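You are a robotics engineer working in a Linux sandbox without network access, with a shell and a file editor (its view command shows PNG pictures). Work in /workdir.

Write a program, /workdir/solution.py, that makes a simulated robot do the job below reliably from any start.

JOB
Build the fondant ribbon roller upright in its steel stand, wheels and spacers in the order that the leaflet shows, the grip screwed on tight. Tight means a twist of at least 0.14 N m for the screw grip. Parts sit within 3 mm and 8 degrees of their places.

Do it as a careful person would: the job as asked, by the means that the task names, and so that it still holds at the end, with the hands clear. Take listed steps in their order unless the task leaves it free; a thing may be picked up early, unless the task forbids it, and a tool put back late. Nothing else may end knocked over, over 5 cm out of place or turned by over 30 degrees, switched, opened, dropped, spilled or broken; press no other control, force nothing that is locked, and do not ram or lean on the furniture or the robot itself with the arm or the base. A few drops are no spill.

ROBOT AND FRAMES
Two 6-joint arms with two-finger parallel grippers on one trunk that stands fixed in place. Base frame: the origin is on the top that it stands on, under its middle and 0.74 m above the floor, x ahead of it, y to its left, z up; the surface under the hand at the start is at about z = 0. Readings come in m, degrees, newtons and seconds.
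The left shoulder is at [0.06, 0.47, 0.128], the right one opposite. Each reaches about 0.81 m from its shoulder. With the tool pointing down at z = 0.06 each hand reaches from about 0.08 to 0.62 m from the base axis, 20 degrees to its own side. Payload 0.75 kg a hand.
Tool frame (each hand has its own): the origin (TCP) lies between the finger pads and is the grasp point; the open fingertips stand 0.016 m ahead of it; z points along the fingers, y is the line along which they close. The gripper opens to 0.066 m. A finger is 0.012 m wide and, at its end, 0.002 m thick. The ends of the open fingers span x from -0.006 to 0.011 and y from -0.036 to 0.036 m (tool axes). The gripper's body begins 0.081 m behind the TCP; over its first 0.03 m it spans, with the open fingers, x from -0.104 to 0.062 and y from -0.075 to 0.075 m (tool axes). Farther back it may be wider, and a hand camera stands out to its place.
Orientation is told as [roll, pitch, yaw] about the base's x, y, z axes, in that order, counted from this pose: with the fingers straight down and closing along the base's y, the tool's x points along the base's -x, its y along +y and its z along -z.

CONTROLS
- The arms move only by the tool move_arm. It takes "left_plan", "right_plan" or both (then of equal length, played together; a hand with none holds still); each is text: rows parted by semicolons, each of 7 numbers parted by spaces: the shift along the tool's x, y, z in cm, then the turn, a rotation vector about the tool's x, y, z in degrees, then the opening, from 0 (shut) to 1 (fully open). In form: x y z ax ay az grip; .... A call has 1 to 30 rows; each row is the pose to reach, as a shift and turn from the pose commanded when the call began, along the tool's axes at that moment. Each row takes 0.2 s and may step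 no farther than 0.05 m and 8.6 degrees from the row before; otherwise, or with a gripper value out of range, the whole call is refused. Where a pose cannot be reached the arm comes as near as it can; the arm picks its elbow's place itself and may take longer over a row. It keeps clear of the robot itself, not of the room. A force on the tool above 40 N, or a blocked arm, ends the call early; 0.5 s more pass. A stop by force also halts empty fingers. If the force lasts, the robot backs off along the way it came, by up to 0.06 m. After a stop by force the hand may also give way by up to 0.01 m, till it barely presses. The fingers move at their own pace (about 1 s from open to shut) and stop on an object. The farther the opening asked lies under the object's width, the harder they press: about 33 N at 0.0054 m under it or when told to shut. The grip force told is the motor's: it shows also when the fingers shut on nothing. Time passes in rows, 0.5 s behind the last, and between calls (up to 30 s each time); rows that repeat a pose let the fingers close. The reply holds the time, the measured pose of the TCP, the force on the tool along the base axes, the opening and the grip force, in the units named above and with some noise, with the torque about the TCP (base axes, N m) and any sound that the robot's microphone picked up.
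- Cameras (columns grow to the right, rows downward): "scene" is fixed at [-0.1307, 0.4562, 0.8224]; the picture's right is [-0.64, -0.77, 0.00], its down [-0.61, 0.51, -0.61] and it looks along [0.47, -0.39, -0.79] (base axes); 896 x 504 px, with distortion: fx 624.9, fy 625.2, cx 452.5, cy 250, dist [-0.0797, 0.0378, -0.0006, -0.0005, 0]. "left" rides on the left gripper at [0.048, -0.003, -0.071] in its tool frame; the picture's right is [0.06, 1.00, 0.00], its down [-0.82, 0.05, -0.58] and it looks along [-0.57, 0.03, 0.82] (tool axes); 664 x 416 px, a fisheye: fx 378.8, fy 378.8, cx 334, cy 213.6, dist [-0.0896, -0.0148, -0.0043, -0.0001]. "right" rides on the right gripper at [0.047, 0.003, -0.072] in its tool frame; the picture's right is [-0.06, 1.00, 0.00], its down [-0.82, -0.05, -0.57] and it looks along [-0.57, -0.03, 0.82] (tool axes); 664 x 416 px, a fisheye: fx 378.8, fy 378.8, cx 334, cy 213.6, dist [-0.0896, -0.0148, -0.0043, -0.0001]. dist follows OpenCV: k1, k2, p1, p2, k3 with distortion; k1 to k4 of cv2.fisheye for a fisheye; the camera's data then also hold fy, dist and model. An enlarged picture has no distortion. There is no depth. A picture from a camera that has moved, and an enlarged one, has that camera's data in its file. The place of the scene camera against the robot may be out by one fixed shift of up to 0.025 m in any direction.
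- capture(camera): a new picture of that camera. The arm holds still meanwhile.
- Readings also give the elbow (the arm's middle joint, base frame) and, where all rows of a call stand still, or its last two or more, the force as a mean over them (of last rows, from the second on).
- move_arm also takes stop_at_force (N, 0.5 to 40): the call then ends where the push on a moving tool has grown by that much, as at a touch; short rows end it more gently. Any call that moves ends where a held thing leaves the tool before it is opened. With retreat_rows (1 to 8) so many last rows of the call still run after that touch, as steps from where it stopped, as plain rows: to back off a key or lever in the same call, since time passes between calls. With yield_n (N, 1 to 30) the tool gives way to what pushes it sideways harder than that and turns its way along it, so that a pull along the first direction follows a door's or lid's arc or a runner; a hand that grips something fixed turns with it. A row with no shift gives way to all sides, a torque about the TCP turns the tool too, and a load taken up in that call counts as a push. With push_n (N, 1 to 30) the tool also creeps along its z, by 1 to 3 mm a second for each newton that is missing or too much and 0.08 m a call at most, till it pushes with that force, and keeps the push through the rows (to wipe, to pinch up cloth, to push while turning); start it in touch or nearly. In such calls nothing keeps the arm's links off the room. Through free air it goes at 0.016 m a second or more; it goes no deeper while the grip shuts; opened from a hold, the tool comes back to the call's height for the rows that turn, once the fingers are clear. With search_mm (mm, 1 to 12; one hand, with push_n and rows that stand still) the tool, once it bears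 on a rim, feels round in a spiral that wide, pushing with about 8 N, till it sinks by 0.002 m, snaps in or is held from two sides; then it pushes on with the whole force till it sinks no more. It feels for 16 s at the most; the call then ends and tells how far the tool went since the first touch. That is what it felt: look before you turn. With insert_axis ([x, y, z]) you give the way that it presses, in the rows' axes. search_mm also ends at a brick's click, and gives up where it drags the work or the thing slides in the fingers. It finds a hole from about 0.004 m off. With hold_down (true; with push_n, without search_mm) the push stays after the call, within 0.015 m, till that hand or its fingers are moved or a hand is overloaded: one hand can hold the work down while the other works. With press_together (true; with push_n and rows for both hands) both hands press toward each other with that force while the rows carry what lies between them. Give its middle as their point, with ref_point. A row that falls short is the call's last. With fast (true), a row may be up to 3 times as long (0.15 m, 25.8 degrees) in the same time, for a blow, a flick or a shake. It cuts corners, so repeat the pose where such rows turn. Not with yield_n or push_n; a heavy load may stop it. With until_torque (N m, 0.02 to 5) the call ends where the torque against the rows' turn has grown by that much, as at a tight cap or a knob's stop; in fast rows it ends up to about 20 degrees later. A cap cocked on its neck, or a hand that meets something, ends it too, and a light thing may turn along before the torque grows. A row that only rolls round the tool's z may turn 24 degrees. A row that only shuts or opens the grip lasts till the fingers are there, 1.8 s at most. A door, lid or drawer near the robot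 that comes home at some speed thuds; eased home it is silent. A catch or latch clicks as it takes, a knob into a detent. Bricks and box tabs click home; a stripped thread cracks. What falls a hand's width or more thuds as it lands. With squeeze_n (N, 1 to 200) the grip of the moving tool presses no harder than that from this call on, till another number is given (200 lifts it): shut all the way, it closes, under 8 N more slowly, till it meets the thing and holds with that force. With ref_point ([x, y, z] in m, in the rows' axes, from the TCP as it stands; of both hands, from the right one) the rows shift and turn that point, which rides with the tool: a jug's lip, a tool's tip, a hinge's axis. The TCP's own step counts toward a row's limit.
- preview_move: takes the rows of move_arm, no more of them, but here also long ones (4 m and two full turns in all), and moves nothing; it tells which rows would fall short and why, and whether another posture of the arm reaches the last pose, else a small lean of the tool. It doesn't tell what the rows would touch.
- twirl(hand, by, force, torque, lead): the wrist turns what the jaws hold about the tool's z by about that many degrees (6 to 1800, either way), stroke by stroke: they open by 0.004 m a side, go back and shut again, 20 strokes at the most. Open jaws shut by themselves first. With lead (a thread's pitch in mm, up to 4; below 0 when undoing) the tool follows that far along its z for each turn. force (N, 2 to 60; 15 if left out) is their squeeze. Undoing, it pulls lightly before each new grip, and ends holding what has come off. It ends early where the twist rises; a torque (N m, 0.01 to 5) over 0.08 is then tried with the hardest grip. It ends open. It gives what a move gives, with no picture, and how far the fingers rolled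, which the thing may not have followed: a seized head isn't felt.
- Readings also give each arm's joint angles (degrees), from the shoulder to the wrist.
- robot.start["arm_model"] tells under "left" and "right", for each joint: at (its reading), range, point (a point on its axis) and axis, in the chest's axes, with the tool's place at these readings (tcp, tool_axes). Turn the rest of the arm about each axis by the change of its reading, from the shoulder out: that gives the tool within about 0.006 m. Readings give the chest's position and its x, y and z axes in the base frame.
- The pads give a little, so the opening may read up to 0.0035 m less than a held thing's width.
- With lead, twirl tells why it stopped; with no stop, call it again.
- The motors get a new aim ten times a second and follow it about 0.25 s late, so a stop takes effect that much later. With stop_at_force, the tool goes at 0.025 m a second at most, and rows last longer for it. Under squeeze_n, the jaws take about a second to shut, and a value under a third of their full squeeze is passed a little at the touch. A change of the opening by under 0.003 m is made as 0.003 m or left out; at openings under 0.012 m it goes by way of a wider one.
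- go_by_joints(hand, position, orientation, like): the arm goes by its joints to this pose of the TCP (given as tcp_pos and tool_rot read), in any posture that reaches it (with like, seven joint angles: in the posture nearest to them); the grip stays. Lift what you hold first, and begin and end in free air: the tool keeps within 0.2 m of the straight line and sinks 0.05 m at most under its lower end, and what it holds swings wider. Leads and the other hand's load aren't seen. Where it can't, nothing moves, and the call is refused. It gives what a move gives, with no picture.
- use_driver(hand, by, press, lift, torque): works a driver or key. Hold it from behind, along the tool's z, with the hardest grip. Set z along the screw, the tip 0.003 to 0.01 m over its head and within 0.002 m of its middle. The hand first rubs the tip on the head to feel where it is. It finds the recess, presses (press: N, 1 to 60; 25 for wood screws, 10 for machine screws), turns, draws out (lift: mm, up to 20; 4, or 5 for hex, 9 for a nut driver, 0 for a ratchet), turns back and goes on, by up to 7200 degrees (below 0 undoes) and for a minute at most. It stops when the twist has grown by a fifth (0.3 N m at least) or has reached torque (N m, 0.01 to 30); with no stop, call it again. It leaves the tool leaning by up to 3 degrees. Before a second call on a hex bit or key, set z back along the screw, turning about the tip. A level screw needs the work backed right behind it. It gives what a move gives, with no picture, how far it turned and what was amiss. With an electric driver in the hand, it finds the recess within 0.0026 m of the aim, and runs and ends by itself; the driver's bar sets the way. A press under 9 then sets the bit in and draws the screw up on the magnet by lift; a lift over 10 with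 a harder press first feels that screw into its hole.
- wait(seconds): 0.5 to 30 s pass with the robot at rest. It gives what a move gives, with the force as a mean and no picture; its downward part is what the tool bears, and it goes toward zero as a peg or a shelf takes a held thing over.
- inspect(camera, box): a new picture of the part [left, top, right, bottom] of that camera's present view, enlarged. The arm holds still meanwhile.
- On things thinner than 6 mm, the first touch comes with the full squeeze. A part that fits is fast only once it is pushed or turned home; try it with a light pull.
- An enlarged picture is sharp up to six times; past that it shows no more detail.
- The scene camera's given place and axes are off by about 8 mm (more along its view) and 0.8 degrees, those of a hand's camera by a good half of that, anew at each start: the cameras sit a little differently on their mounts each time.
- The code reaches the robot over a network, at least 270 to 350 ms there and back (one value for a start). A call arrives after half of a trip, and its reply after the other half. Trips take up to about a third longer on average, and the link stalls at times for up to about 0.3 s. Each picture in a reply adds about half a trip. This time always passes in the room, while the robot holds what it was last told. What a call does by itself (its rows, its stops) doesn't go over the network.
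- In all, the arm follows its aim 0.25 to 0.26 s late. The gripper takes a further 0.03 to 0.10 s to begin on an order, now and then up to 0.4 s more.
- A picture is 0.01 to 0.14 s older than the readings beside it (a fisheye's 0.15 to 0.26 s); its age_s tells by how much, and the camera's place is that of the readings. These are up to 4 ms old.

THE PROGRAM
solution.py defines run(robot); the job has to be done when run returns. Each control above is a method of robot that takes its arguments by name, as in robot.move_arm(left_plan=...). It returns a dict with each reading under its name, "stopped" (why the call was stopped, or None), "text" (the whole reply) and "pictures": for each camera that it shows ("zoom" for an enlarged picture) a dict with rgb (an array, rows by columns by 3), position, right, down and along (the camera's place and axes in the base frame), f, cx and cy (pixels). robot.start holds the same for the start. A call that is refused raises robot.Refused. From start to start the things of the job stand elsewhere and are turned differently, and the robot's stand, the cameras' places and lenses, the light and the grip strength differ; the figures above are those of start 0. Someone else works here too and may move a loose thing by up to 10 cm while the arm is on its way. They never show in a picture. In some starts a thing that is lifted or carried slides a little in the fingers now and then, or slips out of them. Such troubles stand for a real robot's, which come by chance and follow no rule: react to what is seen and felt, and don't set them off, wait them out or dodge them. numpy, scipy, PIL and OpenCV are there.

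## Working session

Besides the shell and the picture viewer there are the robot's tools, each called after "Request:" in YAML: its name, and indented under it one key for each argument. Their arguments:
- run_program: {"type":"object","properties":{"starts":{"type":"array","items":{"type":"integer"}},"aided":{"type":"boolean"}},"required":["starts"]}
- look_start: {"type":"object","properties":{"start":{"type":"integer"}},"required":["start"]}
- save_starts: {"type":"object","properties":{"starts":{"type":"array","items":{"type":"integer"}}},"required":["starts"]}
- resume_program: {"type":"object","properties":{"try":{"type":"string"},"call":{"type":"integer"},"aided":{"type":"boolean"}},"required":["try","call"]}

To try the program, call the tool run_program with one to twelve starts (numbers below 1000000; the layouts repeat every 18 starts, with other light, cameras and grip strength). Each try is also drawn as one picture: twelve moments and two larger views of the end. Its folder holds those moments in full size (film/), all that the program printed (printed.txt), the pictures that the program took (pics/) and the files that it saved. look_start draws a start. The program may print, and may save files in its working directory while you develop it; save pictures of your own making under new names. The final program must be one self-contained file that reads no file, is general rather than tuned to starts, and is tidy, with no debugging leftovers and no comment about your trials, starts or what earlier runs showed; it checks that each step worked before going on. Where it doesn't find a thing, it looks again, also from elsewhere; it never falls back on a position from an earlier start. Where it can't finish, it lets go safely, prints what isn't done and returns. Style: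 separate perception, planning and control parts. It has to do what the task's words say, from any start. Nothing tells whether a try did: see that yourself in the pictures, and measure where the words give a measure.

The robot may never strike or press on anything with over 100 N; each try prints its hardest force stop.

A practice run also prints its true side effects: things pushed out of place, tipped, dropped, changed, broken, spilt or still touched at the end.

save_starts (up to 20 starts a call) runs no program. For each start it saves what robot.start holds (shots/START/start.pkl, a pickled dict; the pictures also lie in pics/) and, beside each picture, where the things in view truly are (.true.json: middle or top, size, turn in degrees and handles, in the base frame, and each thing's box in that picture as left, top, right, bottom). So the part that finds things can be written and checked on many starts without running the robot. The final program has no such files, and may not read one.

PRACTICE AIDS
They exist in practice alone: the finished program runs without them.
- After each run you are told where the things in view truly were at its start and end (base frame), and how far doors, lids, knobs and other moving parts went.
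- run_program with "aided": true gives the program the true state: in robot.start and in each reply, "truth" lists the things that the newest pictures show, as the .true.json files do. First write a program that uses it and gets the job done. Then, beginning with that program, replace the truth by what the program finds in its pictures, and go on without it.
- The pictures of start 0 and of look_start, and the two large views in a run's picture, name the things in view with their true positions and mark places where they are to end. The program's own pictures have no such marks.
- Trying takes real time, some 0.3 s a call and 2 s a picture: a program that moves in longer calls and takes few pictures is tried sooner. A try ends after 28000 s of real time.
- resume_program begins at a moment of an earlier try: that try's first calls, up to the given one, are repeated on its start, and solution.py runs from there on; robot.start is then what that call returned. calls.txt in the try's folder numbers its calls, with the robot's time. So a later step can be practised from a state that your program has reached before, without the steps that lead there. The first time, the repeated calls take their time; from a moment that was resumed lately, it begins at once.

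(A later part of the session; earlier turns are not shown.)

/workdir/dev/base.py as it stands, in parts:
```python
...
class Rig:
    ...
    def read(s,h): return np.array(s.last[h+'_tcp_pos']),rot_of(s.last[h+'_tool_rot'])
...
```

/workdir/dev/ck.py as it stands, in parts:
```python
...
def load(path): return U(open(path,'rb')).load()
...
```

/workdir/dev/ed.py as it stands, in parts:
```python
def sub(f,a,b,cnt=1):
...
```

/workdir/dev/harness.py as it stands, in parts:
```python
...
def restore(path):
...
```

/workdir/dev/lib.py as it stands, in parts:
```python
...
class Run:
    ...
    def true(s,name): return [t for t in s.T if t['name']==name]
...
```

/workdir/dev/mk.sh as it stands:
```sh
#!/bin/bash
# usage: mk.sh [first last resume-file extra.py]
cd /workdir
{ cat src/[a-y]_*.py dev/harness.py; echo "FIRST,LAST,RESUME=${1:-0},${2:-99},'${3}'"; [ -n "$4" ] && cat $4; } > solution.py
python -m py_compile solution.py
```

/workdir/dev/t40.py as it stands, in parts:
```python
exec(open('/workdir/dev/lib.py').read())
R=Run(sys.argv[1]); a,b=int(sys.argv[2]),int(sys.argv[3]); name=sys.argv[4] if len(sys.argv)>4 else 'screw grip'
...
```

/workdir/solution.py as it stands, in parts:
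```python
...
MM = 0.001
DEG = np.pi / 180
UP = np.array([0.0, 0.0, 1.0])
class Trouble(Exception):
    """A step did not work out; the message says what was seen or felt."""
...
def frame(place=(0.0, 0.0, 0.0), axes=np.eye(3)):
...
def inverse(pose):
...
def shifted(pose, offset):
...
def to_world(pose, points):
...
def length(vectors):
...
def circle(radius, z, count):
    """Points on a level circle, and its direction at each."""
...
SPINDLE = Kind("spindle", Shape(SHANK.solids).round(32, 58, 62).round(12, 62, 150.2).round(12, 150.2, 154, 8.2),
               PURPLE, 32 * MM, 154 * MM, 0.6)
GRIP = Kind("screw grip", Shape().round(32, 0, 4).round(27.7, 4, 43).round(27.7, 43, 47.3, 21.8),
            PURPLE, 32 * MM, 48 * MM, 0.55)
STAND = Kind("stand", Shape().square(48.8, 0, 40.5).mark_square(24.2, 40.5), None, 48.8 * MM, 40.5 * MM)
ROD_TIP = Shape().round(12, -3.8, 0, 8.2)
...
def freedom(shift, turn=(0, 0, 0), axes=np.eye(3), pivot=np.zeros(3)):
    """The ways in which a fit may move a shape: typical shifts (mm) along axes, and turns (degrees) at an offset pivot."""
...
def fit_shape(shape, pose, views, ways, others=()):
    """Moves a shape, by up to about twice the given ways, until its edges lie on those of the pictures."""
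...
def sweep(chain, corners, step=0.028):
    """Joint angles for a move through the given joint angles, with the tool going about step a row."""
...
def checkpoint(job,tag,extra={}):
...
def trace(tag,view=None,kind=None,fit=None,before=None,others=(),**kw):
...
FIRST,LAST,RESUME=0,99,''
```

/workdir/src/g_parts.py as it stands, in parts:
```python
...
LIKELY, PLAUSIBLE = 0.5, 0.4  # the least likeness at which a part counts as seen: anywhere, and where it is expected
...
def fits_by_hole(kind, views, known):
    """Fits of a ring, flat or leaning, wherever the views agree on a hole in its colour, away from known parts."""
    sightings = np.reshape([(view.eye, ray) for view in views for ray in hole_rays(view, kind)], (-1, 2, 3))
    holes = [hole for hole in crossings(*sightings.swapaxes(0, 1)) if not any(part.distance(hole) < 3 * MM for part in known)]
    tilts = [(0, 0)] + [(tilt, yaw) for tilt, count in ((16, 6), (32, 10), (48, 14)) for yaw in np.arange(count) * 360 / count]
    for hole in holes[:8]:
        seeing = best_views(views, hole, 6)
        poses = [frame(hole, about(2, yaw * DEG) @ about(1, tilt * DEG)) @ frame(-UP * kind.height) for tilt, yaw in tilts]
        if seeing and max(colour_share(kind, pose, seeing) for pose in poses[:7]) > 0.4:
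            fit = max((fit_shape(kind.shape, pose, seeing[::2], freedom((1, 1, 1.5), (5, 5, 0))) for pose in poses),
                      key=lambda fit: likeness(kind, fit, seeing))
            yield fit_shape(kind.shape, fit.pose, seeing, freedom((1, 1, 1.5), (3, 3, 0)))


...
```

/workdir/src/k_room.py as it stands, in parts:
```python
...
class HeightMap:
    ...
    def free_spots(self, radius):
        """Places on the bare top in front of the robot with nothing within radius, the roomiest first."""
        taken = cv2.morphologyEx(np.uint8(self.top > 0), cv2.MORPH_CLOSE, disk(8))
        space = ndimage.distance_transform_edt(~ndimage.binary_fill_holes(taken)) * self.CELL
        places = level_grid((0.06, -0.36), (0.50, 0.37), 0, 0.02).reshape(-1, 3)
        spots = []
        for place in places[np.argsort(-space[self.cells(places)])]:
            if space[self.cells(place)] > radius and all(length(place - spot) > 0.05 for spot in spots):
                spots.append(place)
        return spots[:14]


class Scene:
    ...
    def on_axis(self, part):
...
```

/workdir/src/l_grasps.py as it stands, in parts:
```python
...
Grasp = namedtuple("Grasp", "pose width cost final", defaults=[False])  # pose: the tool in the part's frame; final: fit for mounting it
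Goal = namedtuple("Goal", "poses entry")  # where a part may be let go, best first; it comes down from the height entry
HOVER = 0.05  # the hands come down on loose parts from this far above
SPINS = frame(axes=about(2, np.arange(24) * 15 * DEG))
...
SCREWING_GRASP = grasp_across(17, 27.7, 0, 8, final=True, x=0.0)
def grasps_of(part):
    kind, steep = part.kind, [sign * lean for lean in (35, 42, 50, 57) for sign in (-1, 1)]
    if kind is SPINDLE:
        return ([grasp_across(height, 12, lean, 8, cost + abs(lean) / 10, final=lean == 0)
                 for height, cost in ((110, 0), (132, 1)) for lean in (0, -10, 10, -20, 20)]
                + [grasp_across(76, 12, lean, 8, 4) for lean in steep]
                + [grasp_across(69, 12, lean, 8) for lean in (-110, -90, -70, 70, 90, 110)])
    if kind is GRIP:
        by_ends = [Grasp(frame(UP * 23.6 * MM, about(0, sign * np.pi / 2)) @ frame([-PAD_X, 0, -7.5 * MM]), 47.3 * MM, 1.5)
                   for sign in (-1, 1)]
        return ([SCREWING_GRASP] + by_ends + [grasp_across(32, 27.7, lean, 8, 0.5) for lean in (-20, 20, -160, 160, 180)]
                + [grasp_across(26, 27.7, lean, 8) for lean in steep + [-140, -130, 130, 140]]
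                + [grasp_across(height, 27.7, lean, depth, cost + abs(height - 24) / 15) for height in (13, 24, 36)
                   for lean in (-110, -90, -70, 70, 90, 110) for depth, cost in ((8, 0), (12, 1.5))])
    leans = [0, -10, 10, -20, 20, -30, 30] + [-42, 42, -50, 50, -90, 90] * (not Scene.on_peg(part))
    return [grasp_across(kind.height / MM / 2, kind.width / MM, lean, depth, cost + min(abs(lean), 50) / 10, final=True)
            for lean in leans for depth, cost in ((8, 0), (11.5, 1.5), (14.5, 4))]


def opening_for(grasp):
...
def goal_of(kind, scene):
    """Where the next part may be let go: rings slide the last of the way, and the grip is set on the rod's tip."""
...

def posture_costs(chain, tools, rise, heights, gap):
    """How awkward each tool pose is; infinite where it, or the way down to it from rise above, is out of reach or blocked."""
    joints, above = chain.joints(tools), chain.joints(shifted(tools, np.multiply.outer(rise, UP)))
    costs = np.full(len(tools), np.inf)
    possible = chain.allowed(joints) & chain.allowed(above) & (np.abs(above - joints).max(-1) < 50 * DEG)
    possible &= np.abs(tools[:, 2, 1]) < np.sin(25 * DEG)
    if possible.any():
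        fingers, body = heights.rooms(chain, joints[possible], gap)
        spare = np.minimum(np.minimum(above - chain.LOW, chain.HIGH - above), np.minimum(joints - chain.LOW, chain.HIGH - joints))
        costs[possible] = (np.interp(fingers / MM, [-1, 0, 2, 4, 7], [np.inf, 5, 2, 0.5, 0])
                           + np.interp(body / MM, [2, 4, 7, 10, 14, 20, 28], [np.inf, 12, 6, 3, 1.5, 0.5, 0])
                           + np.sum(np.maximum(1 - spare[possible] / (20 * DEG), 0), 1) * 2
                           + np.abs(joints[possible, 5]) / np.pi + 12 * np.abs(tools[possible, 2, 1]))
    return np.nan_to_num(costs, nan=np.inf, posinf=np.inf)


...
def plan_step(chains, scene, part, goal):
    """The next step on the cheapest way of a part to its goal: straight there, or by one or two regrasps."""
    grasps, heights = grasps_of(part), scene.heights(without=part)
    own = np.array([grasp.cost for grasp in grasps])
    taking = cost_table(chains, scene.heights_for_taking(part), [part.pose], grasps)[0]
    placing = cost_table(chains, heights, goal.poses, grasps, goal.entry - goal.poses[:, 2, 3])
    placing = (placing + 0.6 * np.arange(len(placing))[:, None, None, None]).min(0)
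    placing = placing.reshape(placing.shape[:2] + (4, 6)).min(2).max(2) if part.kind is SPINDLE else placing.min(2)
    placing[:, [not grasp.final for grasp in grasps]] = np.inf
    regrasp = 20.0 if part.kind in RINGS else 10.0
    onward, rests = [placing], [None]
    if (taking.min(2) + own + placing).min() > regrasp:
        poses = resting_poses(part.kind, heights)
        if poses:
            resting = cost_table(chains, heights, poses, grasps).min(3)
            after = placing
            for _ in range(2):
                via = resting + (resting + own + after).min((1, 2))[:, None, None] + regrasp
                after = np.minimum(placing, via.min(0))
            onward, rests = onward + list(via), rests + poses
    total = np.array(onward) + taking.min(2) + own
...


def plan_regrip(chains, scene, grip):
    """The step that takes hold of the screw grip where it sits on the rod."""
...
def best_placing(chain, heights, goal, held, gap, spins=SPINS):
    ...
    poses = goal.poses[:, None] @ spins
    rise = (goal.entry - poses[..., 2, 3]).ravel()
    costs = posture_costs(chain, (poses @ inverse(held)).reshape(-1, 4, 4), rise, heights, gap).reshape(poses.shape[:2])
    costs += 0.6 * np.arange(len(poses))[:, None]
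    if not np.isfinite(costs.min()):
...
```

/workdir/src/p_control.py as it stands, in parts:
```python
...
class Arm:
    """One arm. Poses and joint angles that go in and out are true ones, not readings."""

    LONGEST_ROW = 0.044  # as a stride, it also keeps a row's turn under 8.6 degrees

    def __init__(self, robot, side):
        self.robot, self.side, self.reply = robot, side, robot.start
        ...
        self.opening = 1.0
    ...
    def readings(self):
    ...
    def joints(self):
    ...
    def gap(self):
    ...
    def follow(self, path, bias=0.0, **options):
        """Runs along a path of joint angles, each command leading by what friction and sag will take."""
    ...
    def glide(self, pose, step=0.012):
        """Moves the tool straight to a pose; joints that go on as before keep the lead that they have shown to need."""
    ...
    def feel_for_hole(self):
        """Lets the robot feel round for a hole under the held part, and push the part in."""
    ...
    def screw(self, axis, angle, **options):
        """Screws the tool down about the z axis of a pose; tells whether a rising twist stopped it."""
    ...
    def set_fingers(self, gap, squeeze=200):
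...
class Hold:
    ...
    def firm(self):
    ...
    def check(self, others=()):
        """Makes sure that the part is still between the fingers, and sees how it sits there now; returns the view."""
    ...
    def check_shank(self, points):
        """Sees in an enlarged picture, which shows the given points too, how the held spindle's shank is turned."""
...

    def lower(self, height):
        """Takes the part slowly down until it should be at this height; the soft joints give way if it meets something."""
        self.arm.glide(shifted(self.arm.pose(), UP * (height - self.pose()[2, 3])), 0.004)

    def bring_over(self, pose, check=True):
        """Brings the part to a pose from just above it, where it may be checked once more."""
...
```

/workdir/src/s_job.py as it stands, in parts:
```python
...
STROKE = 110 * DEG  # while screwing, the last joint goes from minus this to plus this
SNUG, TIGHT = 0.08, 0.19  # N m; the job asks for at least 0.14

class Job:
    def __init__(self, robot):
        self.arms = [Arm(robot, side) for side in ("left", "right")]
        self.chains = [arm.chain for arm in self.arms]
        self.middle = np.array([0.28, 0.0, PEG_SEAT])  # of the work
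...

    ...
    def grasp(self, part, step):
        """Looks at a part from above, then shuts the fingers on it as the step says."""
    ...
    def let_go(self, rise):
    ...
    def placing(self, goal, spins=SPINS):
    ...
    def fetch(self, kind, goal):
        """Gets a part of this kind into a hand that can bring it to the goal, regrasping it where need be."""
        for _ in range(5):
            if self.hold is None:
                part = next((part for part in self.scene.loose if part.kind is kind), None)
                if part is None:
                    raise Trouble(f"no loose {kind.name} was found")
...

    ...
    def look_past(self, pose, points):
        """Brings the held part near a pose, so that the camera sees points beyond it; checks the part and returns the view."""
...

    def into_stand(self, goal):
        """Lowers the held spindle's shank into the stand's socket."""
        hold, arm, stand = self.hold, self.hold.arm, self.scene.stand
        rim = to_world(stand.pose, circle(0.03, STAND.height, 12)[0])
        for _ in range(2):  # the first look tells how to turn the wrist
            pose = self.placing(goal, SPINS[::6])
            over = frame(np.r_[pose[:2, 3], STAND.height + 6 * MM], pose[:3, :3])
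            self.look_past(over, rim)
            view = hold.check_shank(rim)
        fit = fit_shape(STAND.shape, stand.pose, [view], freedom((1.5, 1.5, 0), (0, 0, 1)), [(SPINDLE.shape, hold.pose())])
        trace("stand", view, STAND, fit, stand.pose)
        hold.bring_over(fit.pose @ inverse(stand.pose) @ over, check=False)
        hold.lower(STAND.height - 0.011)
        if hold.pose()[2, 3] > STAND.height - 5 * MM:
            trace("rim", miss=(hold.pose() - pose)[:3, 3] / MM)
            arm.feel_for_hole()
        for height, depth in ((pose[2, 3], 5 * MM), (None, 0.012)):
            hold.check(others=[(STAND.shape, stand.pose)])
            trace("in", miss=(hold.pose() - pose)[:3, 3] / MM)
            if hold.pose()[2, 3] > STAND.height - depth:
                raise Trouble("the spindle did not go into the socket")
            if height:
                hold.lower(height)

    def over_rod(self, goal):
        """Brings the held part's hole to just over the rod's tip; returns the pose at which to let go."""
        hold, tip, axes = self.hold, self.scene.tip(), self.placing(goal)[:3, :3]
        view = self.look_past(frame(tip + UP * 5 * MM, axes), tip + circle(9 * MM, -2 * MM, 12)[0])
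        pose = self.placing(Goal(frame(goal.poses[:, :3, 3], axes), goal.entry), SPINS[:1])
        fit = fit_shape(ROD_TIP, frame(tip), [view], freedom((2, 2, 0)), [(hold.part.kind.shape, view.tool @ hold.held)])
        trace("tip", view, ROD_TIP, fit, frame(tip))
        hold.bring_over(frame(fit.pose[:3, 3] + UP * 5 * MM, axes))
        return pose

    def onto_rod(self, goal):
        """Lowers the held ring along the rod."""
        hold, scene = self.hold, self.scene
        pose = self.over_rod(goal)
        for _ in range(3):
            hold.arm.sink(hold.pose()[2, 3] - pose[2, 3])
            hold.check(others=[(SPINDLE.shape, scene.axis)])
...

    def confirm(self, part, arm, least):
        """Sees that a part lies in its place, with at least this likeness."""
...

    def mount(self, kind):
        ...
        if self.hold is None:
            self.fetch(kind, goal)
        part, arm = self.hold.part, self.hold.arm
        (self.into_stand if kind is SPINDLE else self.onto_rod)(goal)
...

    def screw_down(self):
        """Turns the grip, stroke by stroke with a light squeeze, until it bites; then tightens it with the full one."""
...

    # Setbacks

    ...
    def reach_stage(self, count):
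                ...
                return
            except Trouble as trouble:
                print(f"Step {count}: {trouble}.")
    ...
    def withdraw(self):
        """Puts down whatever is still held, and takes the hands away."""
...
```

```bash
cd /workdir; cat > /tmp/e2.py <<'EOF'
import sys; sys.path.insert(0,'/workdir/dev')
from ed import sub
L='src/l_grasps.py'; J='src/s_job.py'; P='src/p_control.py'; G='src/g_parts.py'; K='src/k_room.py'
sub(L,'''Goal = namedtuple("Goal", "poses entry")  # where a part may be let go, best first; it comes down from the height entry
''','''Goal = namedtuple("Goal", "poses entry drops")  # where a part may be let go, the height it comes down from, and how far it then falls
DROP_COST = 0.15 / MM
''')
s=open('/workdir/'+L).read()
a=s.index('    if kind is SPINDLE:\n        return Goal('); b=s.index('def posture_costs')
s=s[:a]+'''    seat, tip = scene.seat(), scene.tip()[2]
    if kind is SPINDLE:
        entry, drops = STAND.height + 0.02, np.array([1, 8, 15]) * MM
    elif kind is GRIP:
        seat, entry, drops = frame(scene.tip() - UP * 1.5 * MM), tip + 0.012, np.zeros(1)
    else:
        entry, drops = tip + 0.012, np.unique(np.minimum(np.array([3, 7, 11, 15, 20, 26, 33]) * MM, tip - 6 * MM - seat[2, 3]))
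    return Goal(shifted(seat, np.outer(drops, UP)), entry, drops)


'''+s[b:]
open('/workdir/'+L,'w').write(s)
sub(L,'placing = (placing + 0.6 * np.arange(len(placing))[:, None, None, None]).min(0)','placing = (placing + DROP_COST * goal.drops[:, None, None, None]).min(0)')
sub(L,'    rise = (goal.entry - poses[..., 2, 3]).ravel()\n','    rise = np.repeat(goal.entry - goal.poses[:, 2, 3], len(spins))\n')
sub(L,'costs += 0.6 * np.arange(len(poses))[:, None]','costs += DROP_COST * goal.drops[:, None]')
sub(K,'''        spots = []
        for place in places[np.argsort''','''        places, spots = places[length(places) > 0.2], []
        for place in places[np.argsort''')

s=open('/workdir/'+J).read()
a=s.index('    def into_stand'); b=s.index('    def confirm')
s=s[:a]+'''    def into_stand(self, goal):
        """Lowers the held spindle's shank into the stand's socket."""
        hold, stand = self.hold, self.scene.stand
        rim = to_world(stand.pose, circle(0.03, STAND.height, 12)[0])
        for _ in range(2):  # the first look tells how to turn the wrist
            pose = self.placing(goal, SPINS[::6])
            over = frame(np.r_[pose[:2, 3], STAND.height + 6 * MM], pose[:3, :3])
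            self.look_past(over, rim)
            view = hold.check_shank(rim)
        fit = fit_shape(STAND.shape, stand.pose, [view], freedom((1.5, 1.5, 0), (0, 0, 1)), [(SPINDLE.shape, hold.pose())])
        trace("stand", view, STAND, fit, stand.pose)
        if fit.support < 0.2:
            raise Trouble("the stand is not where it was")
        hold.bring_over(fit.pose @ inverse(stand.pose) @ over, check=False)
        hold.lower(STAND.height - 0.011)
        if hold.pose()[2, 3] > STAND.height - 5 * MM:
            trace("rim", miss=(hold.pose() - pose)[:3, 3] / MM)
            hold.arm.feel_for_hole()
        hold.check_below(STAND.height - 5 * MM, stand)
        hold.lower(pose[2, 3])
        hold.check_below(STAND.height - 0.012, stand)

    def over_rod(self, goal):
        """Brings the held part's hole to just over the rod's tip; returns the height at which to let go."""
        hold, tip, axes = self.hold, self.scene.tip(), self.placing(goal)[:3, :3]
        view = self.look_past(frame(tip + UP * 5 * MM, axes), tip + circle(9 * MM, -2 * MM, 12)[0])
        pose = self.placing(goal._replace(poses=frame(goal.poses[:, :3, 3], axes)), SPINS[:1])
        fit = fit_shape(ROD_TIP, frame(tip), [view], freedom((2, 2, 0)), [(hold.part.kind.shape, view.tool @ hold.held)])
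        trace("tip", view, ROD_TIP, fit, frame(tip), drop=(pose - self.scene.seat())[2, 3] / MM)
        sightings = self.tips[hold.arm.side]
        sightings.append(fit.pose[:3, 3])
        usual = np.median(sightings[-5:], 0)
        hold.bring_over(frame(usual + np.clip(sightings[-1] - usual, -0.7 * MM, 0.7 * MM) + UP * 5 * MM, axes))
        return pose[2, 3]

    def onto_rod(self, goal):
        """Lowers the held ring over the rod's tip and, if it has gone on, further along the rod."""
        height, tip = self.over_rod(goal), self.scene.tip()[2]
        self.hold.lower(max(height, tip - 0.011))
        self.hold.check_below(tip - 2.5 * MM, self.scene.built[0])
        self.hold.lower(height)
        trace("low", miss=(self.hold.pose()[2, 3] - height) / MM)

'''+s[b:]
a=s.index('    def screw_down'); b=s.index('    # Setbacks')
s=s[:a]+'''    def set_on_rod(self, goal):
        """Sets the held grip on the rod's tip with a light push; beside the hole, it would stay higher."""
        height = self.over_rod(goal)
        checkpoint(self, "over")
        for push in (2.5 * MM, 4.5 * MM):
            self.hold.lower(height - push)
            trace("set", miss=(self.hold.pose()[:3, 3] - self.scene.tip()) / MM)
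        if self.hold.pose()[2, 3] > height + 1.7 * MM:
            raise Trouble("the screw grip did not go onto the rod")

    def screw_down(self):
        """Turns the grip stroke by stroke with a light squeeze until it bites, then tightens it; returns the twist."""
        hold, arm = self.hold, self.hold.arm
        start = np.r_[arm.chain.joints(hold.part.pose @ SCREWING_GRASP.pose, stretch=True)[:5], -STROKE]
        idle, snug = [Arm.IDLE_TWIST], False
        for _ in range(18):
            if snug:
                twist = hold.tighten(TIGHT + np.median(idle)) - np.median(idle)
                if twist > TIGHT_ENOUGH:
                    return twist
                snug = twist > SNUG
            else:
                snug = arm.screw(hold.pose(), STROKE - arm.joints()[5], until_torque=SNUG) or arm.twist() > np.median(idle) + SNUG
                trace("stroke", snug=snug, spin=arm.joints()[5] / DEG, at=(hold.pose() - self.scene.seat())[:3, 3] / MM, twist=float(arm.twist()), gap=arm.gap())
                idle += [arm.twist()] * (not snug)
            hold.take_anew(start, 200 if snug else 15)
        raise Trouble("the screw grip does not come tight")

    def screw_on_grip(self):
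        """Sets the grip on the rod, unless it is there already, and screws it tight."""
        scene, goal = self.scene, goal_of(GRIP, self.scene)
        started = [part for part in scene.loose if scene.on_axis(part)]
        if self.hold is None and started:
            self.grasp(started[0], plan_regrip(self.chains, scene, started[0]))
        else:
            self.fetch(GRIP, goal)
            self.set_on_rod(goal)
        grip, arm = self.hold.part, self.hold.arm
        grip.pose = frame(np.r_[scene.axis[:2, 3], self.hold.pose()[2, 3]])
        try:
            twist = self.screw_down()
        finally:
            self.let_go(HOVER)
        self.confirm(grip, arm, PLAUSIBLE)
        print(f"The screw grip took a twist of {twist:.2f} N m.")

'''+s[b:]
open('/workdir/'+J,'w').write(s)
sub(J,'''        if self.hold is None:
            self.fetch(kind, goal)
        part, arm''','''        self.fetch(kind, goal)
        part, arm''')
sub(J,'SNUG, TIGHT = 0.08, 0.19  # N m; the job asks for at least 0.14','SNUG, TIGHT_ENOUGH, TIGHT = 0.08, 0.155, 0.19  # N m; the job asks for at least 0.14')
sub(J,'''        self.arms = [Arm(robot, side) for side in ("left", "right")]
''','''        self.failures = (Trouble, robot.Refused)
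        self.arms = [Arm(robot, side) for side in ("left", "right")]
''')
sub(J,'except Trouble as trouble:','except self.failures as trouble:')
sub(P,'''    LONGEST_ROW = 0.044  # as a stride, it also keeps a row's turn under 8.6 degrees
''','''    LONGEST_ROW = 0.044  # as a stride, it also keeps a row's turn under 8.6 degrees
    IDLE_TWIST = 0.06  # N m, about what the last joint's own friction takes
''')
sub(P,'''    def lower(self, height):
        """Takes the part slowly down until it should be at this height; the soft joints give way if it meets something."""
        self.arm.glide(shifted(self.arm.pose(), UP * (height - self.pose()[2, 3])), 0.004)
''','''    def check_below(self, height, base):
        """Makes sure that the part has got down to this height, upright and on the axis of the part that takes it."""
        self.check([(base.kind.shape, base.pose)])
        pose = self.pose()
        trace("in", off=(pose[:3, 3] - np.r_[base.pose[:2, 3], height]) / MM, tilt=float(np.arccos(abs(pose[2, 2])) / DEG))
        if pose[2, 3] > height or length((pose - base.pose)[:2, 3]) > 7 * MM or pose[2, 2] < np.cos(24 * DEG):
            raise Trouble(f"the {self.part.kind.name} has caught on the {base.kind.name}")

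    def lower(self, height):
        """Takes the part slowly down until it should be at this height; the soft joints give way if it meets something."""
        if self.pose()[2, 3] > height + MM:
            self.arm.glide(shifted(self.arm.pose(), UP * (height - self.pose()[2, 3])), 0.004)
''')
s=open('/workdir/'+P).read().rstrip('\n')
s+='''

    def take_anew(self, joints, squeeze):
        """Lets go of the screw grip, turns the hand back to this posture and shuts the fingers on it again."""
        self.arm.set_fingers(opening_for(self.grasp))
        self.arm.follow(sweep(self.arm.chain, [self.arm.joints(), joints], 0.042))
        self.arm.set_fingers(0.0, squeeze)
        self.held = inverse(self.grasp.pose)
        if not self.firm():
            raise Trouble(f"the fingers did not get the {self.part.kind.name}")

    def tighten(self, wanted):
        """Screws on in small steps until the wrist feels this twist, but not far, as the pads may slip; returns the twist felt."""
        twists = []
        while len(twists) < 10 and np.mean(twists[-2:] or 0) < wanted:
            self.arm.screw(self.pose(), 5 * DEG)
            twists.append(self.arm.twist())
            trace("tighten", twist=float(twists[-1]), spin=self.arm.joints()[5] / DEG, lead=float((self.arm.command - self.arm.readings())[5] / DEG))
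        return np.mean(twists[-2:])


'''
open('/workdir/'+P,'w').write(s)
sub(G,'for hole in holes[:8]:','for hole in holes[:30]:')
EOF
python /tmp/e2.py; bash dev/mk.sh; python dev/undef.py solution.py | grep -v "unused local"; cat dev/t40.py; grep -h "stand #" runs/01[12]_*/trace.txt | awk '{print $5,$6,$7,$8}' | sort | head -8; ls runs/012_start62 | grep over; ls runs/012_start58 | grep over
```

```text
unused globals {'yaw', 'run', '_os'}
unused methods ['persistent_id', 'persistent_load']
exec(open('/workdir/dev/lib.py').read())
R=Run(sys.argv[1]); a,b=int(sys.argv[2]),int(sys.argv[3]); name=sys.argv[4] if len(sys.argv)>4 else 'screw grip'
c=0
for n,kw,d in R.L[1:]:
    if n=='note': continue
    c+=1
    if a<=c<=b:
        h='left' if 'left_plan' in kw or kw.get('hand')=='left' or kw.get('camera')=='left' else 'right'
        tr=[t for t in things(d.get('truth',[])) if t['name']==name]
        o={k:v for k,v in kw.items() if not k.endswith('plan') and k not in('position','orientation','like','hand')}
        rows=len(kw.get(h+'_plan','').split(';'))
        print(c,n[:7],rows,o,'|',*( [np.array(d[h+'_tcp_pos'])*1000,'j7',d[h+'_joint angles'][-1],'F',d[h+'_contact_force'],'T',d[h+'_torque'],'gap',d[h+'_finger_gap'],d[h+'_grip_force']] if h+'_tcp_pos' in d else []),[ (t['centre'],t['yaw'],t['tilt']) for t in tr][:1],(d.get('stopped') or '')[:50])
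lk 0.63 sup 0.63/88
lk 0.65 sup 0.65/110
lk 0.67 sup 0.67/91
lk 0.72 sup 0.72/92
lk 0.74 sup 0.74/83
lk 0.78 sup 0.78/100
lk 0.78 sup 0.78/101
lk 0.80 sup 0.80/78
ck_478_over.pkl
ck_331_over.pkl
```

```bash
cd /workdir; cat dev/lib.py | head -80; cat dev/ck.py; python - <<'EOF'
import json
d=json.load(open('/workdir/shots/0/pics/000_scene.true.json')) if __import__('os').path.exists('/workdir/shots/0/pics/000_scene.true.json') else None
print(json.dumps(d)[:1500])
EOF
```

```text
import glob,pickle,json,sys,time
_src=''.join(open(f).read() for f in sorted(glob.glob('/workdir/src/[a-y]_*.py')))
open('/tmp/_all.py','w').write(_src); exec(compile(_src,'/tmp/_all.py','exec'))
from PIL import Image
np.set_printoptions(linewidth=220,suppress=True,precision=2)
cv2.setNumThreads(1)
def trace(tag,*a,**k):
    if VERBOSE: print(" ",tag,*[f"{n}={np.round(v,2) if not isinstance(v,str) else v}" for n,v in k.items() if n!="quiet"])
VERBOSE=0
def loadpic(path):
    p=json.load(open(path[:-4]+'.json')); p['rgb']=np.array(Image.open(path).convert('RGB')); return p
def readpose(d,h): return frame(d[h+'_tcp_pos'],Rotation.from_euler('xyz',d[h+'_tool_rot'],degrees=True).as_matrix()@FINGERS_DOWN)
def things(T): return T['things'] if isinstance(T,dict) else T
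def draw(view,shape,pose,img,scale=1,col=(255,0,0),others=()):
    s=EdgeSearch(shape,pose,[view],.002,others)
    for u,v in (view.project(s.points)+.5)*scale-.5: cv2.circle(img,(int(round(u)),int(round(v))),1 if scale>2 else 0,col,-1)
def mont(ims,cols,out):
    h=max(i.shape[0] for i in ims); w=max(i.shape[1] for i in ims); M=np.zeros((h*((len(ims)+cols-1)//cols),w*cols,3),np.uint8)
    for k,i in enumerate(ims): M[k//cols*h:k//cols*h+i.shape[0],k%cols*w:k%cols*w+i.shape[1]]=i
    Image.fromarray(M).save(out)
class Run:
    def __init__(s,run):
        if not run.startswith('/'): run=glob.glob('/workdir/runs/'+run+'*')[0] if not '_' in run else '/workdir/runs/'+run
        s.dir=run; s.L=pickle.load(open(run+'/log.pkl','rb')); s.st=st=s.L[0][2]
        s.cal={h:Calibration(Chain([.06,.47*k,.128]),readpose(st,h),dict(st['pictures'][h],rgb=loadpic(run+f'/pics/000_{h}.png')['rgb'])) for h,k in (('left',1),('right',-1))}
        fs=[f for f in sorted(glob.glob(run+'/pics/*.png'),key=lambda f:int(f.split('/')[-1].split('_')[0])) if '/000_' not in f]; s.pics=[]; last=st
        for i,(n,kw,d) in enumerate(s.L[1:]):
            if 'left_tcp_pos' in d: last=d
            if n in('capture','inspect'): s.pics.append(dict(f=fs.pop(0),side=kw['camera'],last=last,zoom=n=='inspect',i=i+1))
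        s.T=things(st.get('truth',[]))
    def view(s,k):
        p=s.pics[k]; pic=loadpic(p['f']); h=p['side']
        if p['zoom']: pic['dist']=[1/3,2/15,17/315,62/2835]
        return View(pic,s.cal[h],p['last'][h+'_finger_gap'])
    def true(s,name): return [t for t in s.T if t['name']==name]
def surveyed(run,redo=False,n=24):
    import os
    R=Run(run); f=f'/tmp/cal_{R.dir.split("/")[-1]}.pkl'
    if redo or not os.path.exists(f):
        S=Surveyor(list(R.cal.values()))
        for k in range(n): S.add(R.view(k))
        R.S=S; pickle.dump(([c.errors for c in R.cal.values()],[(m.kind.name,m.place) for m in S.rings()]),open(f,'wb'))
    e,R.rings=pickle.load(open(f,'rb'))
    for c,x in zip(R.cal.values(),e): c.set_errors(x)
    R.views=[R.view(k) for k in range(n)]
    A=np.array([p for n,p in R.rings])[:,:2]
    if R.T:
        B=np.array([min([np.array(t['centre'][:2]) for t in R.true(n)],key=lambda c:length(c-p[:2])) for n,p in R.rings]); a=A-A.mean(0); b=B-B.mean(0)
        th=np.arctan2((b[:,0]*a[:,1]-b[:,1]*a[:,0]).sum(),(a*b).sum()); Q=about(2,th); R.W=frame(np.r_[A.mean(0),0]-Q@np.r_[B.mean(0),0],Q); R.res=length(to_world(R.W,np.c_[B,B[:,0]*0])[:,:2]-A); R.th=th
    return R
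RUNS=['007_start27']+[f'008_start{s}' for s in (18,19,21,22,23,24,26,29,30,31,33,45)]
KINDS={k.name:k for k in ORDER+[STAND]}
def notes(run,tags=None):
    R=Run(run); byi={p['i']:k for k,p in enumerate(R.pics)}; k=None; truth=[]
    for i,(n,kw,d) in enumerate(R.L):
        if i in byi: k=byi[i]; truth=things(d.get('truth',[]))
        if n=='note' and (tags is None or kw['tag'] in tags):
            def mk(k=k,kw=kw):
                v=R.view(k); v.tool=kw['tool']; v.pose=kw['cam']; v.eye=v.pose[:3,3]; return v
            yield dict(kw,view=mk,truth=truth,zoom=R.pics[k]['zoom'],f=R.pics[k]['f'],run=R)
def overlay(view,shape,pose,others=(),size=300,text='',least=45):
    P=view.project(EdgeSearch(shape,pose,[view],.002,others).points); P=P if len(P) else view.project(pose[:3,3])[None]
    c=(P.min(0)+P.max(0))/2; r=max((P.max(0)-P.min(0)).max()*.65,least); h=size/2; k=h/r
    im=cv2.warpAffine(view.rgb,np.array([[k,0,h-k*c[0]],[0,k,h-k*c[1]]]),(size,size),flags=cv2.INTER_CUBIC)
    for u,v in (P-c)*k+h: cv2.circle(im,(int(round(u)),int(round(v))),1,(255,0,0),-1)
    cv2.putText(im,text,(3,14),0,.5,(0,160,0),2); return im
R10=[f'010_start{s}' for s in (36,38,39,42,43,46,50,51,53)]
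exec(open('/workdir/dev/lib.py').read())
class U(pickle.Unpickler):
    def persistent_load(s,p): return None if p[0]=='robot' else globals()[p[1]]
def load(path): return U(open(path,'rb')).load()
def hmimg(H,x=(-.12,.6),y=(-.42,.45),k=2):
    i0,j0=H.cells(np.array([x[0],y[0]])); i1,j1=H.cells(np.array([x[1],y[1]])); T=H.top[i0:i1,j0:j1]
    im=cv2.applyColorMap(np.uint8(np.clip(np.sqrt(T/.2)*255,0,255)),cv2.COLORMAP_TURBO)[...,::-1].copy(); im[T==0]=0
    return cv2.resize(im[::-1,::-1],None,fx=k,fy=k,interpolation=0)
{"time_s": 0.0, "things": [{"name": "roller spindle", "centre": [0.469, 0.339, 0.077], "size": [0.032, 0.032, 0.154], "yaw": 161.0, "tilt": 0, "foot_top_z": [0.0, 0.154], "box": [231, 225, 240, 242]}, {"name": "washer", "centre": [0.307, -0.057, 0.022], "size": [0.034, 0.034, 0.004], "yaw": -87.0, "tilt": 0, "foot_top_z": [0.02, 0.024], "box": [505, 210, 527, 226]}, {"name": "edge wheel", "centre": [0.245, 0.167, 0.023], "size": [0.052, 0.052, 0.006], "yaw": -74.0, "tilt": 0, "foot_top_z": [0.02, 0.026], "box": [417, 301, 452, 332]}, {"name": "narrow spacer", "centre": [0.179, -0.126, 0.023], "size": [0.028, 0.028, 0.005], "yaw": -87.0, "tilt": 0, "foot_top_z": [0.02, 0.025], "box": [593, 236, 611, 251]}, {"name": "stitch wheel", "centre": [0.135, 0.223, 0.023], "size": [0.049, 0.049, 0.006], "yaw": -74.0, "tilt": 0, "foot_top_z": [0.02, 0.026], "box": [435, 374, 471, 408]}, {"name": "medium spacer", "centre": [0.241, -0.061, 0.025], "size": [0.028, 0.028, 0.01], "yaw": -87.0, "tilt": 0, "foot_top_z": [0.02, 0.03], "box": [537, 231, 555, 248]}, {"name": "stitch wheel", "centre": [0.308, 0.273, 0.023], "size": [0.049, 0.049, 0.006], "yaw": -74.0, "tilt": 0, "foot_top_z": [0.02, 0.026], "box": [334, 313, 368, 342]}, {"name": "narrow spacer", "centre": [0.245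, -0.122, 0.023], "size": [0.028, 0.028, 0.005], "yaw": -87.0, "tilt": 0, "foot_top_z": [0.02, 0.025], "box": [562, 213, 579, 228]}, {"name": "edge wheel", "centre": [0.158, 0.142, 0.023], "size": [0.052, 0.052, 0.006], "yaw
```

```bash
cd /workdir; cat > dev/x_screw.py <<'EOF'
def dev_run(robot):
    global TIGHT
    job=restore(RESUME)[0]
    job.tips={"left":[],"right":[]}; job.failures=(Trouble,robot.Refused); job.hold.rest=None
    job.hold.grasp=SCREWING_GRASP
    job.fetch=lambda *a: None
    job.over_rod=lambda goal: goal.poses[0,2,3]
    global checkpoint
    checkpoint=lambda *a: None
    job.screw_on_grip()
    job.withdraw(); print('DONE')
EOF
bash dev/mk.sh 13 13 /workdir/runs/012_start62/ck_478_over.pkl dev/x_screw.py; tail -5 runs/012_start62/calls.txt; grep -n "over" runs/012_start62/trace.txt | tail -3
```

```text
674 1669.7 s go_by_joints
675 1671.3 s move_arm
676 1673.4 s move_arm
677 1673.9 s capture
678 1680.3 s move_arm
181:!! the arm has no free way @['screw_on_grip', 'over_rod', 'look_past', 'travel', 'route']
194: over  miss=[0.2 0.3 2.9] turn=[-0.2 -0.   0.2]
195:== over call 478 t=1120
```

Request:
resume_program:
  try: "012_start62"
  call: 478
  aided: true

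```text
start 62: the program ran to its end; ended at 1382 s after 64 calls; force stops 0; side effects: none; picture: runs/013_start62/film.png
truly, at the start (base frame, m): roller spindle middle [-0.037, 0.19, 0.018], turned -30.0 degrees; washer middle [0.259, -0.08, 0.022], turned -79.0 degrees; edge wheel middle [0.237, 0.127, 0.023], turned -91.0 degrees; narrow spacer middle [0.142, -0.167, 0.023], turned -79.0 degrees; stitch wheel middle [0.148, 0.212, 0.023], turned -91.0 degrees; medium spacer middle [0.194, -0.093, 0.025], turned -79.0 degrees; stitch wheel middle [0.328, 0.211, 0.023], turned -91.0 degrees; narrow spacer middle [0.206, -0.154, 0.023], turned -79.0 degrees; edge wheel middle [0.147, 0.128, 0.023], turned -91.0 degrees; wide spacer middle [0.271, -0.141, 0.03], turned -79.0 degrees; wavy wheel middle [0.238, 0.211, 0.023], turned -91.0 degrees; washer middle [0.129, -0.106, 0.022], turned -79.0 degrees; screw grip middle [0.385, -0.186, 0.015], turned -113.0 degrees; centre rod middle [0.246, -0.259, 0.099], turned 90.0 degrees; wheel peg board middle [0.237, 0.169, 0.018], turned -91.0 degrees; long dowel straw middle [0.246, -0.305, 0.067], turned 90.0 degrees
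truly, at the end (base frame, m): roller spindle middle [0.298, 0.02, 0.085], turned -92.0 degrees; edge wheel middle [0.298, 0.02, 0.077], turned -156.0 degrees; stitch wheel middle [0.298, 0.02, 0.103], turned -76.0 degrees; medium spacer middle [0.298, 0.02, 0.096], turned -112.0 degrees; stitch wheel middle [0.298, 0.02, 0.088], turned -108.0 degrees; narrow spacer middle [0.298, 0.02, 0.082], turned -25.0 degrees; edge wheel middle [0.298, 0.02, 0.114], turned -154.0 degrees; wide spacer middle [0.298, 0.02, 0.127], turned -112.0 degrees; wavy wheel middle [0.298, 0.02, 0.139], turned -154.0 degrees; washer middle [0.298, 0.02, 0.144], turned -53.0 degrees; screw grip middle [0.298, 0.02, 0.172], turned 16.0 degrees; long dowel straw middle [0.246, -0.397, 0.067], turned 90.0 degrees; long dowel straw middle [0.2, -0.397, 0.067], turned 90.0 degrees; pinstriped tier middle [0.308, -0.59, 0.054], turned -90.0 degrees; long dowel straw middle [0.246, -0.351, 0.067], turned 90.0 degrees; bottle holder middle [0.298, 0.565, 0.015], turned -90.0 degrees
The screw grip took a twist of 0.22 N m.
DONE
cpu 4 t 1381.9
```

```bash
cd /workdir; cat runs/013_start62/trace.txt; python dev/t40.py 013_start62 1 64 | cut -c1-250 | tail -32
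```

```text
 set  miss=[ 0.6  0.5 -1.9]
 set  miss=[ 0.8  0.3 -1.9]
 stroke  snug=False spin=109.6229 at=[-0.8  0.2 12.5] twist=0.07 gap=0.0265
 stroke  snug=False spin=109.6954 at=[ 0.9 -1.2 11.5] twist=0.07 gap=0.0265
 stroke  snug=False spin=109.8437 at=[-1.9  0.2 19.8] twist=0.05 gap=0.0266
 stroke  snug=False spin=109.7725 at=[ 0.4 -0.8  8.2] twist=0.05 gap=0.0265
 stroke  snug=False spin=109.5424 at=[-1.3 -0.  19.1] twist=0.05 gap=0.0266
 stroke  snug=False spin=110.0289 at=[0.7 0.5 7.1] twist=0.0 gap=0.0266
 stroke  snug=False spin=109.8317 at=[-2.2  0.4 20.7] twist=0.03 gap=0.0263
 stroke  snug=False spin=109.7938 at=[ 1.  -0.7 12.3] twist=0.05 gap=0.0266
 stroke  snug=False spin=109.9301 at=[-1.5  1.7 14.1] twist=0.1 gap=0.0263
 stroke  snug=False spin=109.7755 at=[ 0.6 -1.1 12.7] twist=0.03 gap=0.0261
   stop c531 move_arm: stopped in row 10 (left hand): the torque grew by the amount asked; the commanded pose is now the measured one
 stroke  snug=True spin=-48.009 at=[-3.   3.6 14.9] twist=0.0 gap=0.0263
 tighten  twist=0.18 spin=-106.0196 lead=0.988
 tighten  twist=0.29 spin=-101.877 lead=1.0408
 tighten  twist=0.25 spin=-97.9734 lead=1.2798
 built #1 c541 screw  lk 0.60 sup 0.33/163 moved [ 0.2 -0.8 -0.6] [0. 0. 0.] Traceback (most recent call last):
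  File "/workdir/dev/t40.py", line 2, in <module>
    R=Run(sys.argv[1]); a,b=int(sys.argv[2]),int(sys.argv[3]); name=sys.argv[4] if len(sys.argv)>4 else 'screw grip'
  File "<string>", line 25, in __init__
  File "<string>", line 11, in loadpic
FileNotFoundError: [Errno 2] No such file or directory: '/workdir/runs/013_start62/pics/000_left.json'
```

```bash
cd /workdir; cat > dev/t48.py <<'EOF'
import pickle,sys,numpy as np
np.set_printoptions(linewidth=220,suppress=True,precision=1)
L=pickle.load(open(f'/workdir/runs/{sys.argv[1]}/log.pkl','rb')); a,b=int(sys.argv[2]),int(sys.argv[3]); name=sys.argv[4] if len(sys.argv)>4 else 'screw grip'
c=0
for n,kw,d in L[1:]:
    if n=='note': continue
    c+=1
    if a<=c<=b:
        h='left' if 'left_plan' in kw or kw.get('hand')=='left' or kw.get('camera')=='left' else 'right'
        T=d.get('truth',[]); T=T['things'] if isinstance(T,dict) else T
        tr=[t for t in T if t['name']==name]
        o={k[:7]:v for k,v in kw.items() if not k.endswith('plan') and k not in('position','orientation','like','hand')}
        rows=len(kw.get(h+'_plan','').split(';'))
        print(c,n[:4],rows,*o.items(),'|',*( [np.array(d[h+'_tcp_pos'])*1000,'j',d[h+'_joint angles'][-1],'F',np.array(d[h+'_contact_force']),'T',d[h+'_torque'][2],'gap',d[h+'_finger_gap'],d[h+'_grip_force']] if h+'_tcp_pos' in d else []),*[ (t['centre'][2],t['yaw']) for t in tr][:1],list(d['pictures']),(d.get('stopped') or '')[:20])
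EOF
python dev/t48.py 013_start62 1 64
```

```text
1 move 4 | [307.   28.4 184.6] j -1.8 F [  9.  -18.1   6.9] T 0.02 gap 0.0263 21.1 (0.184, 10.0) [] 
2 move 3 | [307.1  28.3 184.6] j -1.8 F [  9.8 -17.7   8.1] T 0.0 gap 0.0263 20.8 (0.184, 10.0) [] 
3 move 16 ('until_t', 0.08) | [306.6  27.8 183.9] j -113.1 F [  8.7 -17.6   4.6] T 0.07 gap 0.0265 21.0 (0.184, -101.0) [] 
4 move 2 ('squeeze', 200) | [306.7  28.  184.3] j -113.4 F [  5.4 -11.5   2.4] T 0.0 gap 0.0434 0.1 (0.184, -101.0) [] 
5 move 22 | [306.5  27.3 185.5] j 1.5 F [-8.9 16.2 -6. ] T 0.01 gap 0.0434 0.1 (0.184, -101.0) [] 
6 move 21 | [306.9  27.1 184.5] j 106.4 F [-2.7  4.5 -1.2] T 0.0 gap 0.0434 0.0 (0.184, -101.0) [] 
7 move 2 ('squeeze', 15) | [307.3  26.6 184.2] j 106.7 F [ 1.1 -4.1  6.5] T 0.04 gap 0.0266 12.3 (0.184, -101.0) [] 
8 move 29 ('until_t', 0.08) | [307.8  26.  182.3] j -113.2 F [ 3.6 -9.9 12.3] T 0.07 gap 0.0265 12.8 (0.182, 40.0) [] 
9 move 2 ('squeeze', 200) | [307.8  26.7 179.3] j -113.6 F [ 2.5 -6.2  5.3] T 0.06 gap 0.0436 0.0 (0.182, 40.0) [] 
10 move 22 | [306.7  27.3 182.9] j -3.6 F [ 1.7 -3.  -2.8] T 0.0 gap 0.0436 0.0 (0.182, 40.0) [] 
11 move 22 | [306.4  27.1 187.9] j 106.4 F [ 3.2 -5.7 -0.4] T 0.01 gap 0.0436 0.1 (0.182, 40.0) [] 
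12 move 2 ('squeeze', 15) | [306.4  27.1 189.8] j 106.4 F [ 4.4 -7.9 -0.1] T -0.02 gap 0.0266 13.8 (0.183, 40.0) [] 
13 move 29 ('until_t', 0.08) | [304.7  27.4 190.6] j -113.2 F [-1.6  3.2 -6.4] T 0.05 gap 0.0266 13.7 (0.183, -180.0) [] 
14 move 2 ('squeeze', 200) | [304.8  26.4 190.3] j -113.5 F [  9.3 -17.2   5.7] T 0.03 gap 0.0436 0.1 (0.181, -179.0) [] 
15 move 22 | [306.1  27.1 184.3] j 1.7 F [-3.4  5.9 -0.7] T -0.02 gap 0.0436 0.1 (0.181, -179.0) [] 
16 move 21 | [306.5  27.3 180.5] j 106.6 F [-7.8 12.  -5. ] T -0.04 gap 0.0436 0.1 (0.181, -179.0) [] 
17 move 2 ('squeeze', 15) | [307.3  26.8 180.4] j 106.7 F [-7.  11.6  1.2] T 0.05 gap 0.0265 14.2 (0.181, -179.0) [] 
18 move 29 ('until_t', 0.08) | [307.4  26.3 179. ] j -113.2 F [-4.9  6.5  2.6] T 0.05 gap 0.0265 14.3 (0.18, -38.0) [] 
19 move 2 ('squeeze', 200) | [307.8  27.2 176.7] j -113.2 F [ 2.  -4.5  4.8] T 0.0 gap 0.0436 0.0 (0.18, -38.0) [] 
20 move 22 | [306.8  26.3 183.9] j -3.5 F [ 2.9 -4.5 -2.2] T -0.03 gap 0.0436 0.1 (0.18, -38.0) [] 
21 move 22 | [307.2  26.7 188.4] j 106.5 F [ 3.3 -3.9 -1.7] T -0.03 gap 0.0436 0.0 (0.18, -38.0) [] 
22 move 2 ('squeeze', 15) | [306.7  27.  189.1] j 106.6 F [ 2.1 -3.5  0.2] T -0.06 gap 0.0266 13.8 (0.18, -38.0) [] 
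23 move 29 ('until_t', 0.08) | [305.3  27.2 189.9] j -113.0 F [  6.5 -10.1   1.6] T 0.05 gap 0.0266 13.4 (0.181, 103.0) [] 
24 move 2 ('squeeze', 200) | [305.4  26.4 189. ] j -113.4 F [  9.1 -17.8   6.1] T 0.0 gap 0.0437 0.1 (0.179, 104.0) [] 
25 move 22 | [306.   28.  184.6] j 1.7 F [0.9 0.6 1.3] T -0.05 gap 0.0437 0.2 (0.179, 104.0) [] 
26 move 21 | [305.8  29.  180.4] j 106.6 F [-6.3 11.9 -3.6] T -0.03 gap 0.0437 0.0 (0.179, 104.0) [] 
27 move 2 ('squeeze', 15) | [306.6  28.3 179.5] j 106.6 F [ 4.7 -8.9 10.1] T 0.01 gap 0.0266 13.8 (0.179, 104.0) [] 
28 move 29 ('until_t', 0.08) | [307.7  27.5 178. ] j -113.5 F [-2.6  4.4  3.5] T 0.0 gap 0.0266 14.7 (0.178, -115.0) [] 
29 move 2 ('squeeze', 200) | [307.5  28.1 176.3] j -113.5 F [-3.8  6.5 -1.2] T -0.01 gap 0.0437 0.1 (0.178, -115.0) [] 
30 move 22 | [306.7  27.3 183.3] j -3.5 F [  6.6 -12.4   1.7] T -0.02 gap 0.0437 0.0 (0.178, -115.0) [] 
31 move 22 | [306.4  27.1 188.2] j 106.4 F [-0.6  2.  -5. ] T 0.01 gap 0.0437 0.0 (0.178, -115.0) [] 
32 move 2 ('squeeze', 15) | [306.1  27.7 189.6] j 106.5 F [ 3.3 -7.1  1. ] T 0.01 gap 0.0263 13.3 (0.178, -115.0) [] 
33 move 29 ('until_t', 0.08) | [304.4  27.6 191.5] j -113.3 F [ 2.  -3.7 -1.5] T 0.03 gap 0.0263 13.8 (0.18, 25.0) [] 
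34 move 2 ('squeeze', 200) | [304.5  27.1 188.3] j -113.7 F [ 10.  -18.9   6.7] T 0.01 gap 0.0443 0.1 (0.176, 26.0) [] 
35 move 22 | [306.7  26.9 187.2] j 1.5 F [-7.3 13.  -4.9] T -0.03 gap 0.0443 0.1 (0.176, 26.0) [] 
36 move 21 | [307.8  26.8 185. ] j 106.2 F [-1.2  1.7  1.6] T -0.05 gap 0.0443 0.1 (0.176, 26.0) [] 
37 move 2 ('squeeze', 15) | [307.9  26.9 184.8] j 106.8 F [-3.6  5.4  0.1] T -0.05 gap 0.0266 13.6 (0.176, 26.0) [] 
38 move 29 ('until_t', 0.08) | [307.8  26.5 183.1] j -113.3 F [-6.2 10.2  0.5] T 0.05 gap 0.0266 13.5 (0.175, 166.0) [] 
39 move 2 ('squeeze', 200) | [308.4  26.7 181.9] j -113.3 F [-1.1  1.4  2.6] T 0.0 gap 0.0437 0.0 (0.175, 167.0) [] 
40 move 22 | [305.3  27.2 183.1] j 1.8 F [  8.1 -14.2   2.4] T -0.03 gap 0.0437 0.0 (0.175, 167.0) [] 
41 move 21 | [305.8  28.4 184.2] j 106.4 F [  9.2 -17.4   5. ] T 0.01 gap 0.0437 0.0 (0.175, 167.0) [] 
42 move 2 ('squeeze', 15) | [305.7  28.6 184.6] j 106.8 F [  7.5 -15.8   3.9] T -0.02 gap 0.0263 13.6 (0.175, 167.0) [] 
43 move 29 ('until_t', 0.08) | [305.1  28.8 184.9] j -113.3 F [  9.1 -17.    3.2] T 0.1 gap 0.0263 13.2 (0.175, -53.0) [] 
44 move 2 ('squeeze', 200) | [304.7  28.7 185.2] j -113.6 F [  8.  -14.5   4.3] T 0.0 gap 0.0443 0.1 (0.174, -51.0) [] 
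45 move 22 | [306.4  27.8 185.5] j 1.3 F [-9.4 15.3 -6.4] T -0.06 gap 0.0443 0.2 (0.174, -51.0) [] 
46 move 21 | [307.2  27.  185.4] j 106.7 F [-2.4  4.1  0.1] T 0.03 gap 0.0443 0.1 (0.174, -51.0) [] 
47 move 2 ('squeeze', 15) | [307.3  26.9 185.1] j 106.7 F [-0.7 -0.2  3.4] T 0.06 gap 0.0261 13.8 (0.174, -51.0) [] 
48 move 29 ('until_t', 0.08) | [307.5  26.1 183.5] j -113.2 F [-1.8  3.8  4.3] T 0.03 gap 0.0261 13.9 (0.173, 89.0) [] 
49 move 2 ('squeeze', 200) | [308.   26.9 180.9] j -113.2 F [-4.2  6.8 -2.3] T 0.02 gap 0.0441 0.1 (0.173, 89.0) [] 
50 move 22 | [308.6  27.5 182.2] j 1.6 F [  6.1 -11.4   2.5] T -0.01 gap 0.0441 0.1 (0.173, 89.0) [] 
51 move 21 | [305.7  28.8 184.2] j 106.5 F [ 1.5 -2.1 -3.4] T -0.05 gap 0.0441 0.0 (0.173, 89.0) [] 
52 move 2 ('squeeze', 15) | [305.2  28.7 184.8] j 106.5 F [ 0.6  0.  -0.4] T -0.02 gap 0.0263 13.7 (0.173, 90.0) [] 
53 move 30 ('until_t', 0.08) | [304.2  30.4 185.9] j 44.5 F [ 2.9 -6.1  3.4] T 0.0 gap 0.0263 13.9 (0.173, 27.0) [] stopped in row 10 (l
54 go_b 1 | [303.9  30.4 185.9] j 44.6 F [-5.5  9.4 -1.9] T 0.0 gap 0.0263 13.4 (0.173, 27.0) [] 
55 move 2 ('squeeze', 200) | [303.5  30.3 186.3] j 44.6 F [-4.5 10.7 -7.1] T 0.02 gap 0.0434 0.1 (0.172, 26.0) [] 
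56 move 13 | [307.4  26.1 185.3] j 106.6 F [-2.3  3.5 -0.3] T -0.03 gap 0.0434 0.1 (0.172, 26.0) [] 
57 move 2 ('squeeze', 200) | [307.7  25.7 185. ] j 106.7 F [ 1.7 -5.7  7.9] T 0.05 gap 0.0263 20.6 (0.172, 26.0) [] 
58 move 2 | [307.5  25.6 185.2] j 102.6 F [-7.9 12.8  1. ] T 0.18 gap 0.0263 20.5 (0.172, 22.0) [] 
59 move 2 | [307.5  25.2 185. ] j 98.4 F [-3.7  5.5  1.2] T 0.29 gap 0.0263 20.4 (0.172, 18.0) [] 
60 move 2 | [307.5  25.  185. ] j 94.6 F [-9.2 15.1  0.4] T 0.25 gap 0.0263 20.8 (0.172, 14.0) [] 
61 move 2 ('squeeze', 200) | [307.7  24.6 185.5] j 93.6 F [-8.8 15.1 -6.2] T 0.01 gap 0.0432 0.1 (0.172, 16.0) [] 
62 move 6 | [307.8  25.6 235.7] j 93.8 F [-9.6 17.6 -8.9] T -0.03 gap 0.0432 0.0 (0.172, 16.0) [] 
63 capt 1 ('camera', 'left') | (0.172, 16.0) ['left'] 
64 move 23 | [248.5 504.4 297.9] j -11.3 F [7.4 0.  6.7] T 0.04 gap 0.0432 0.1 (0.172, 16.0) [] 
```

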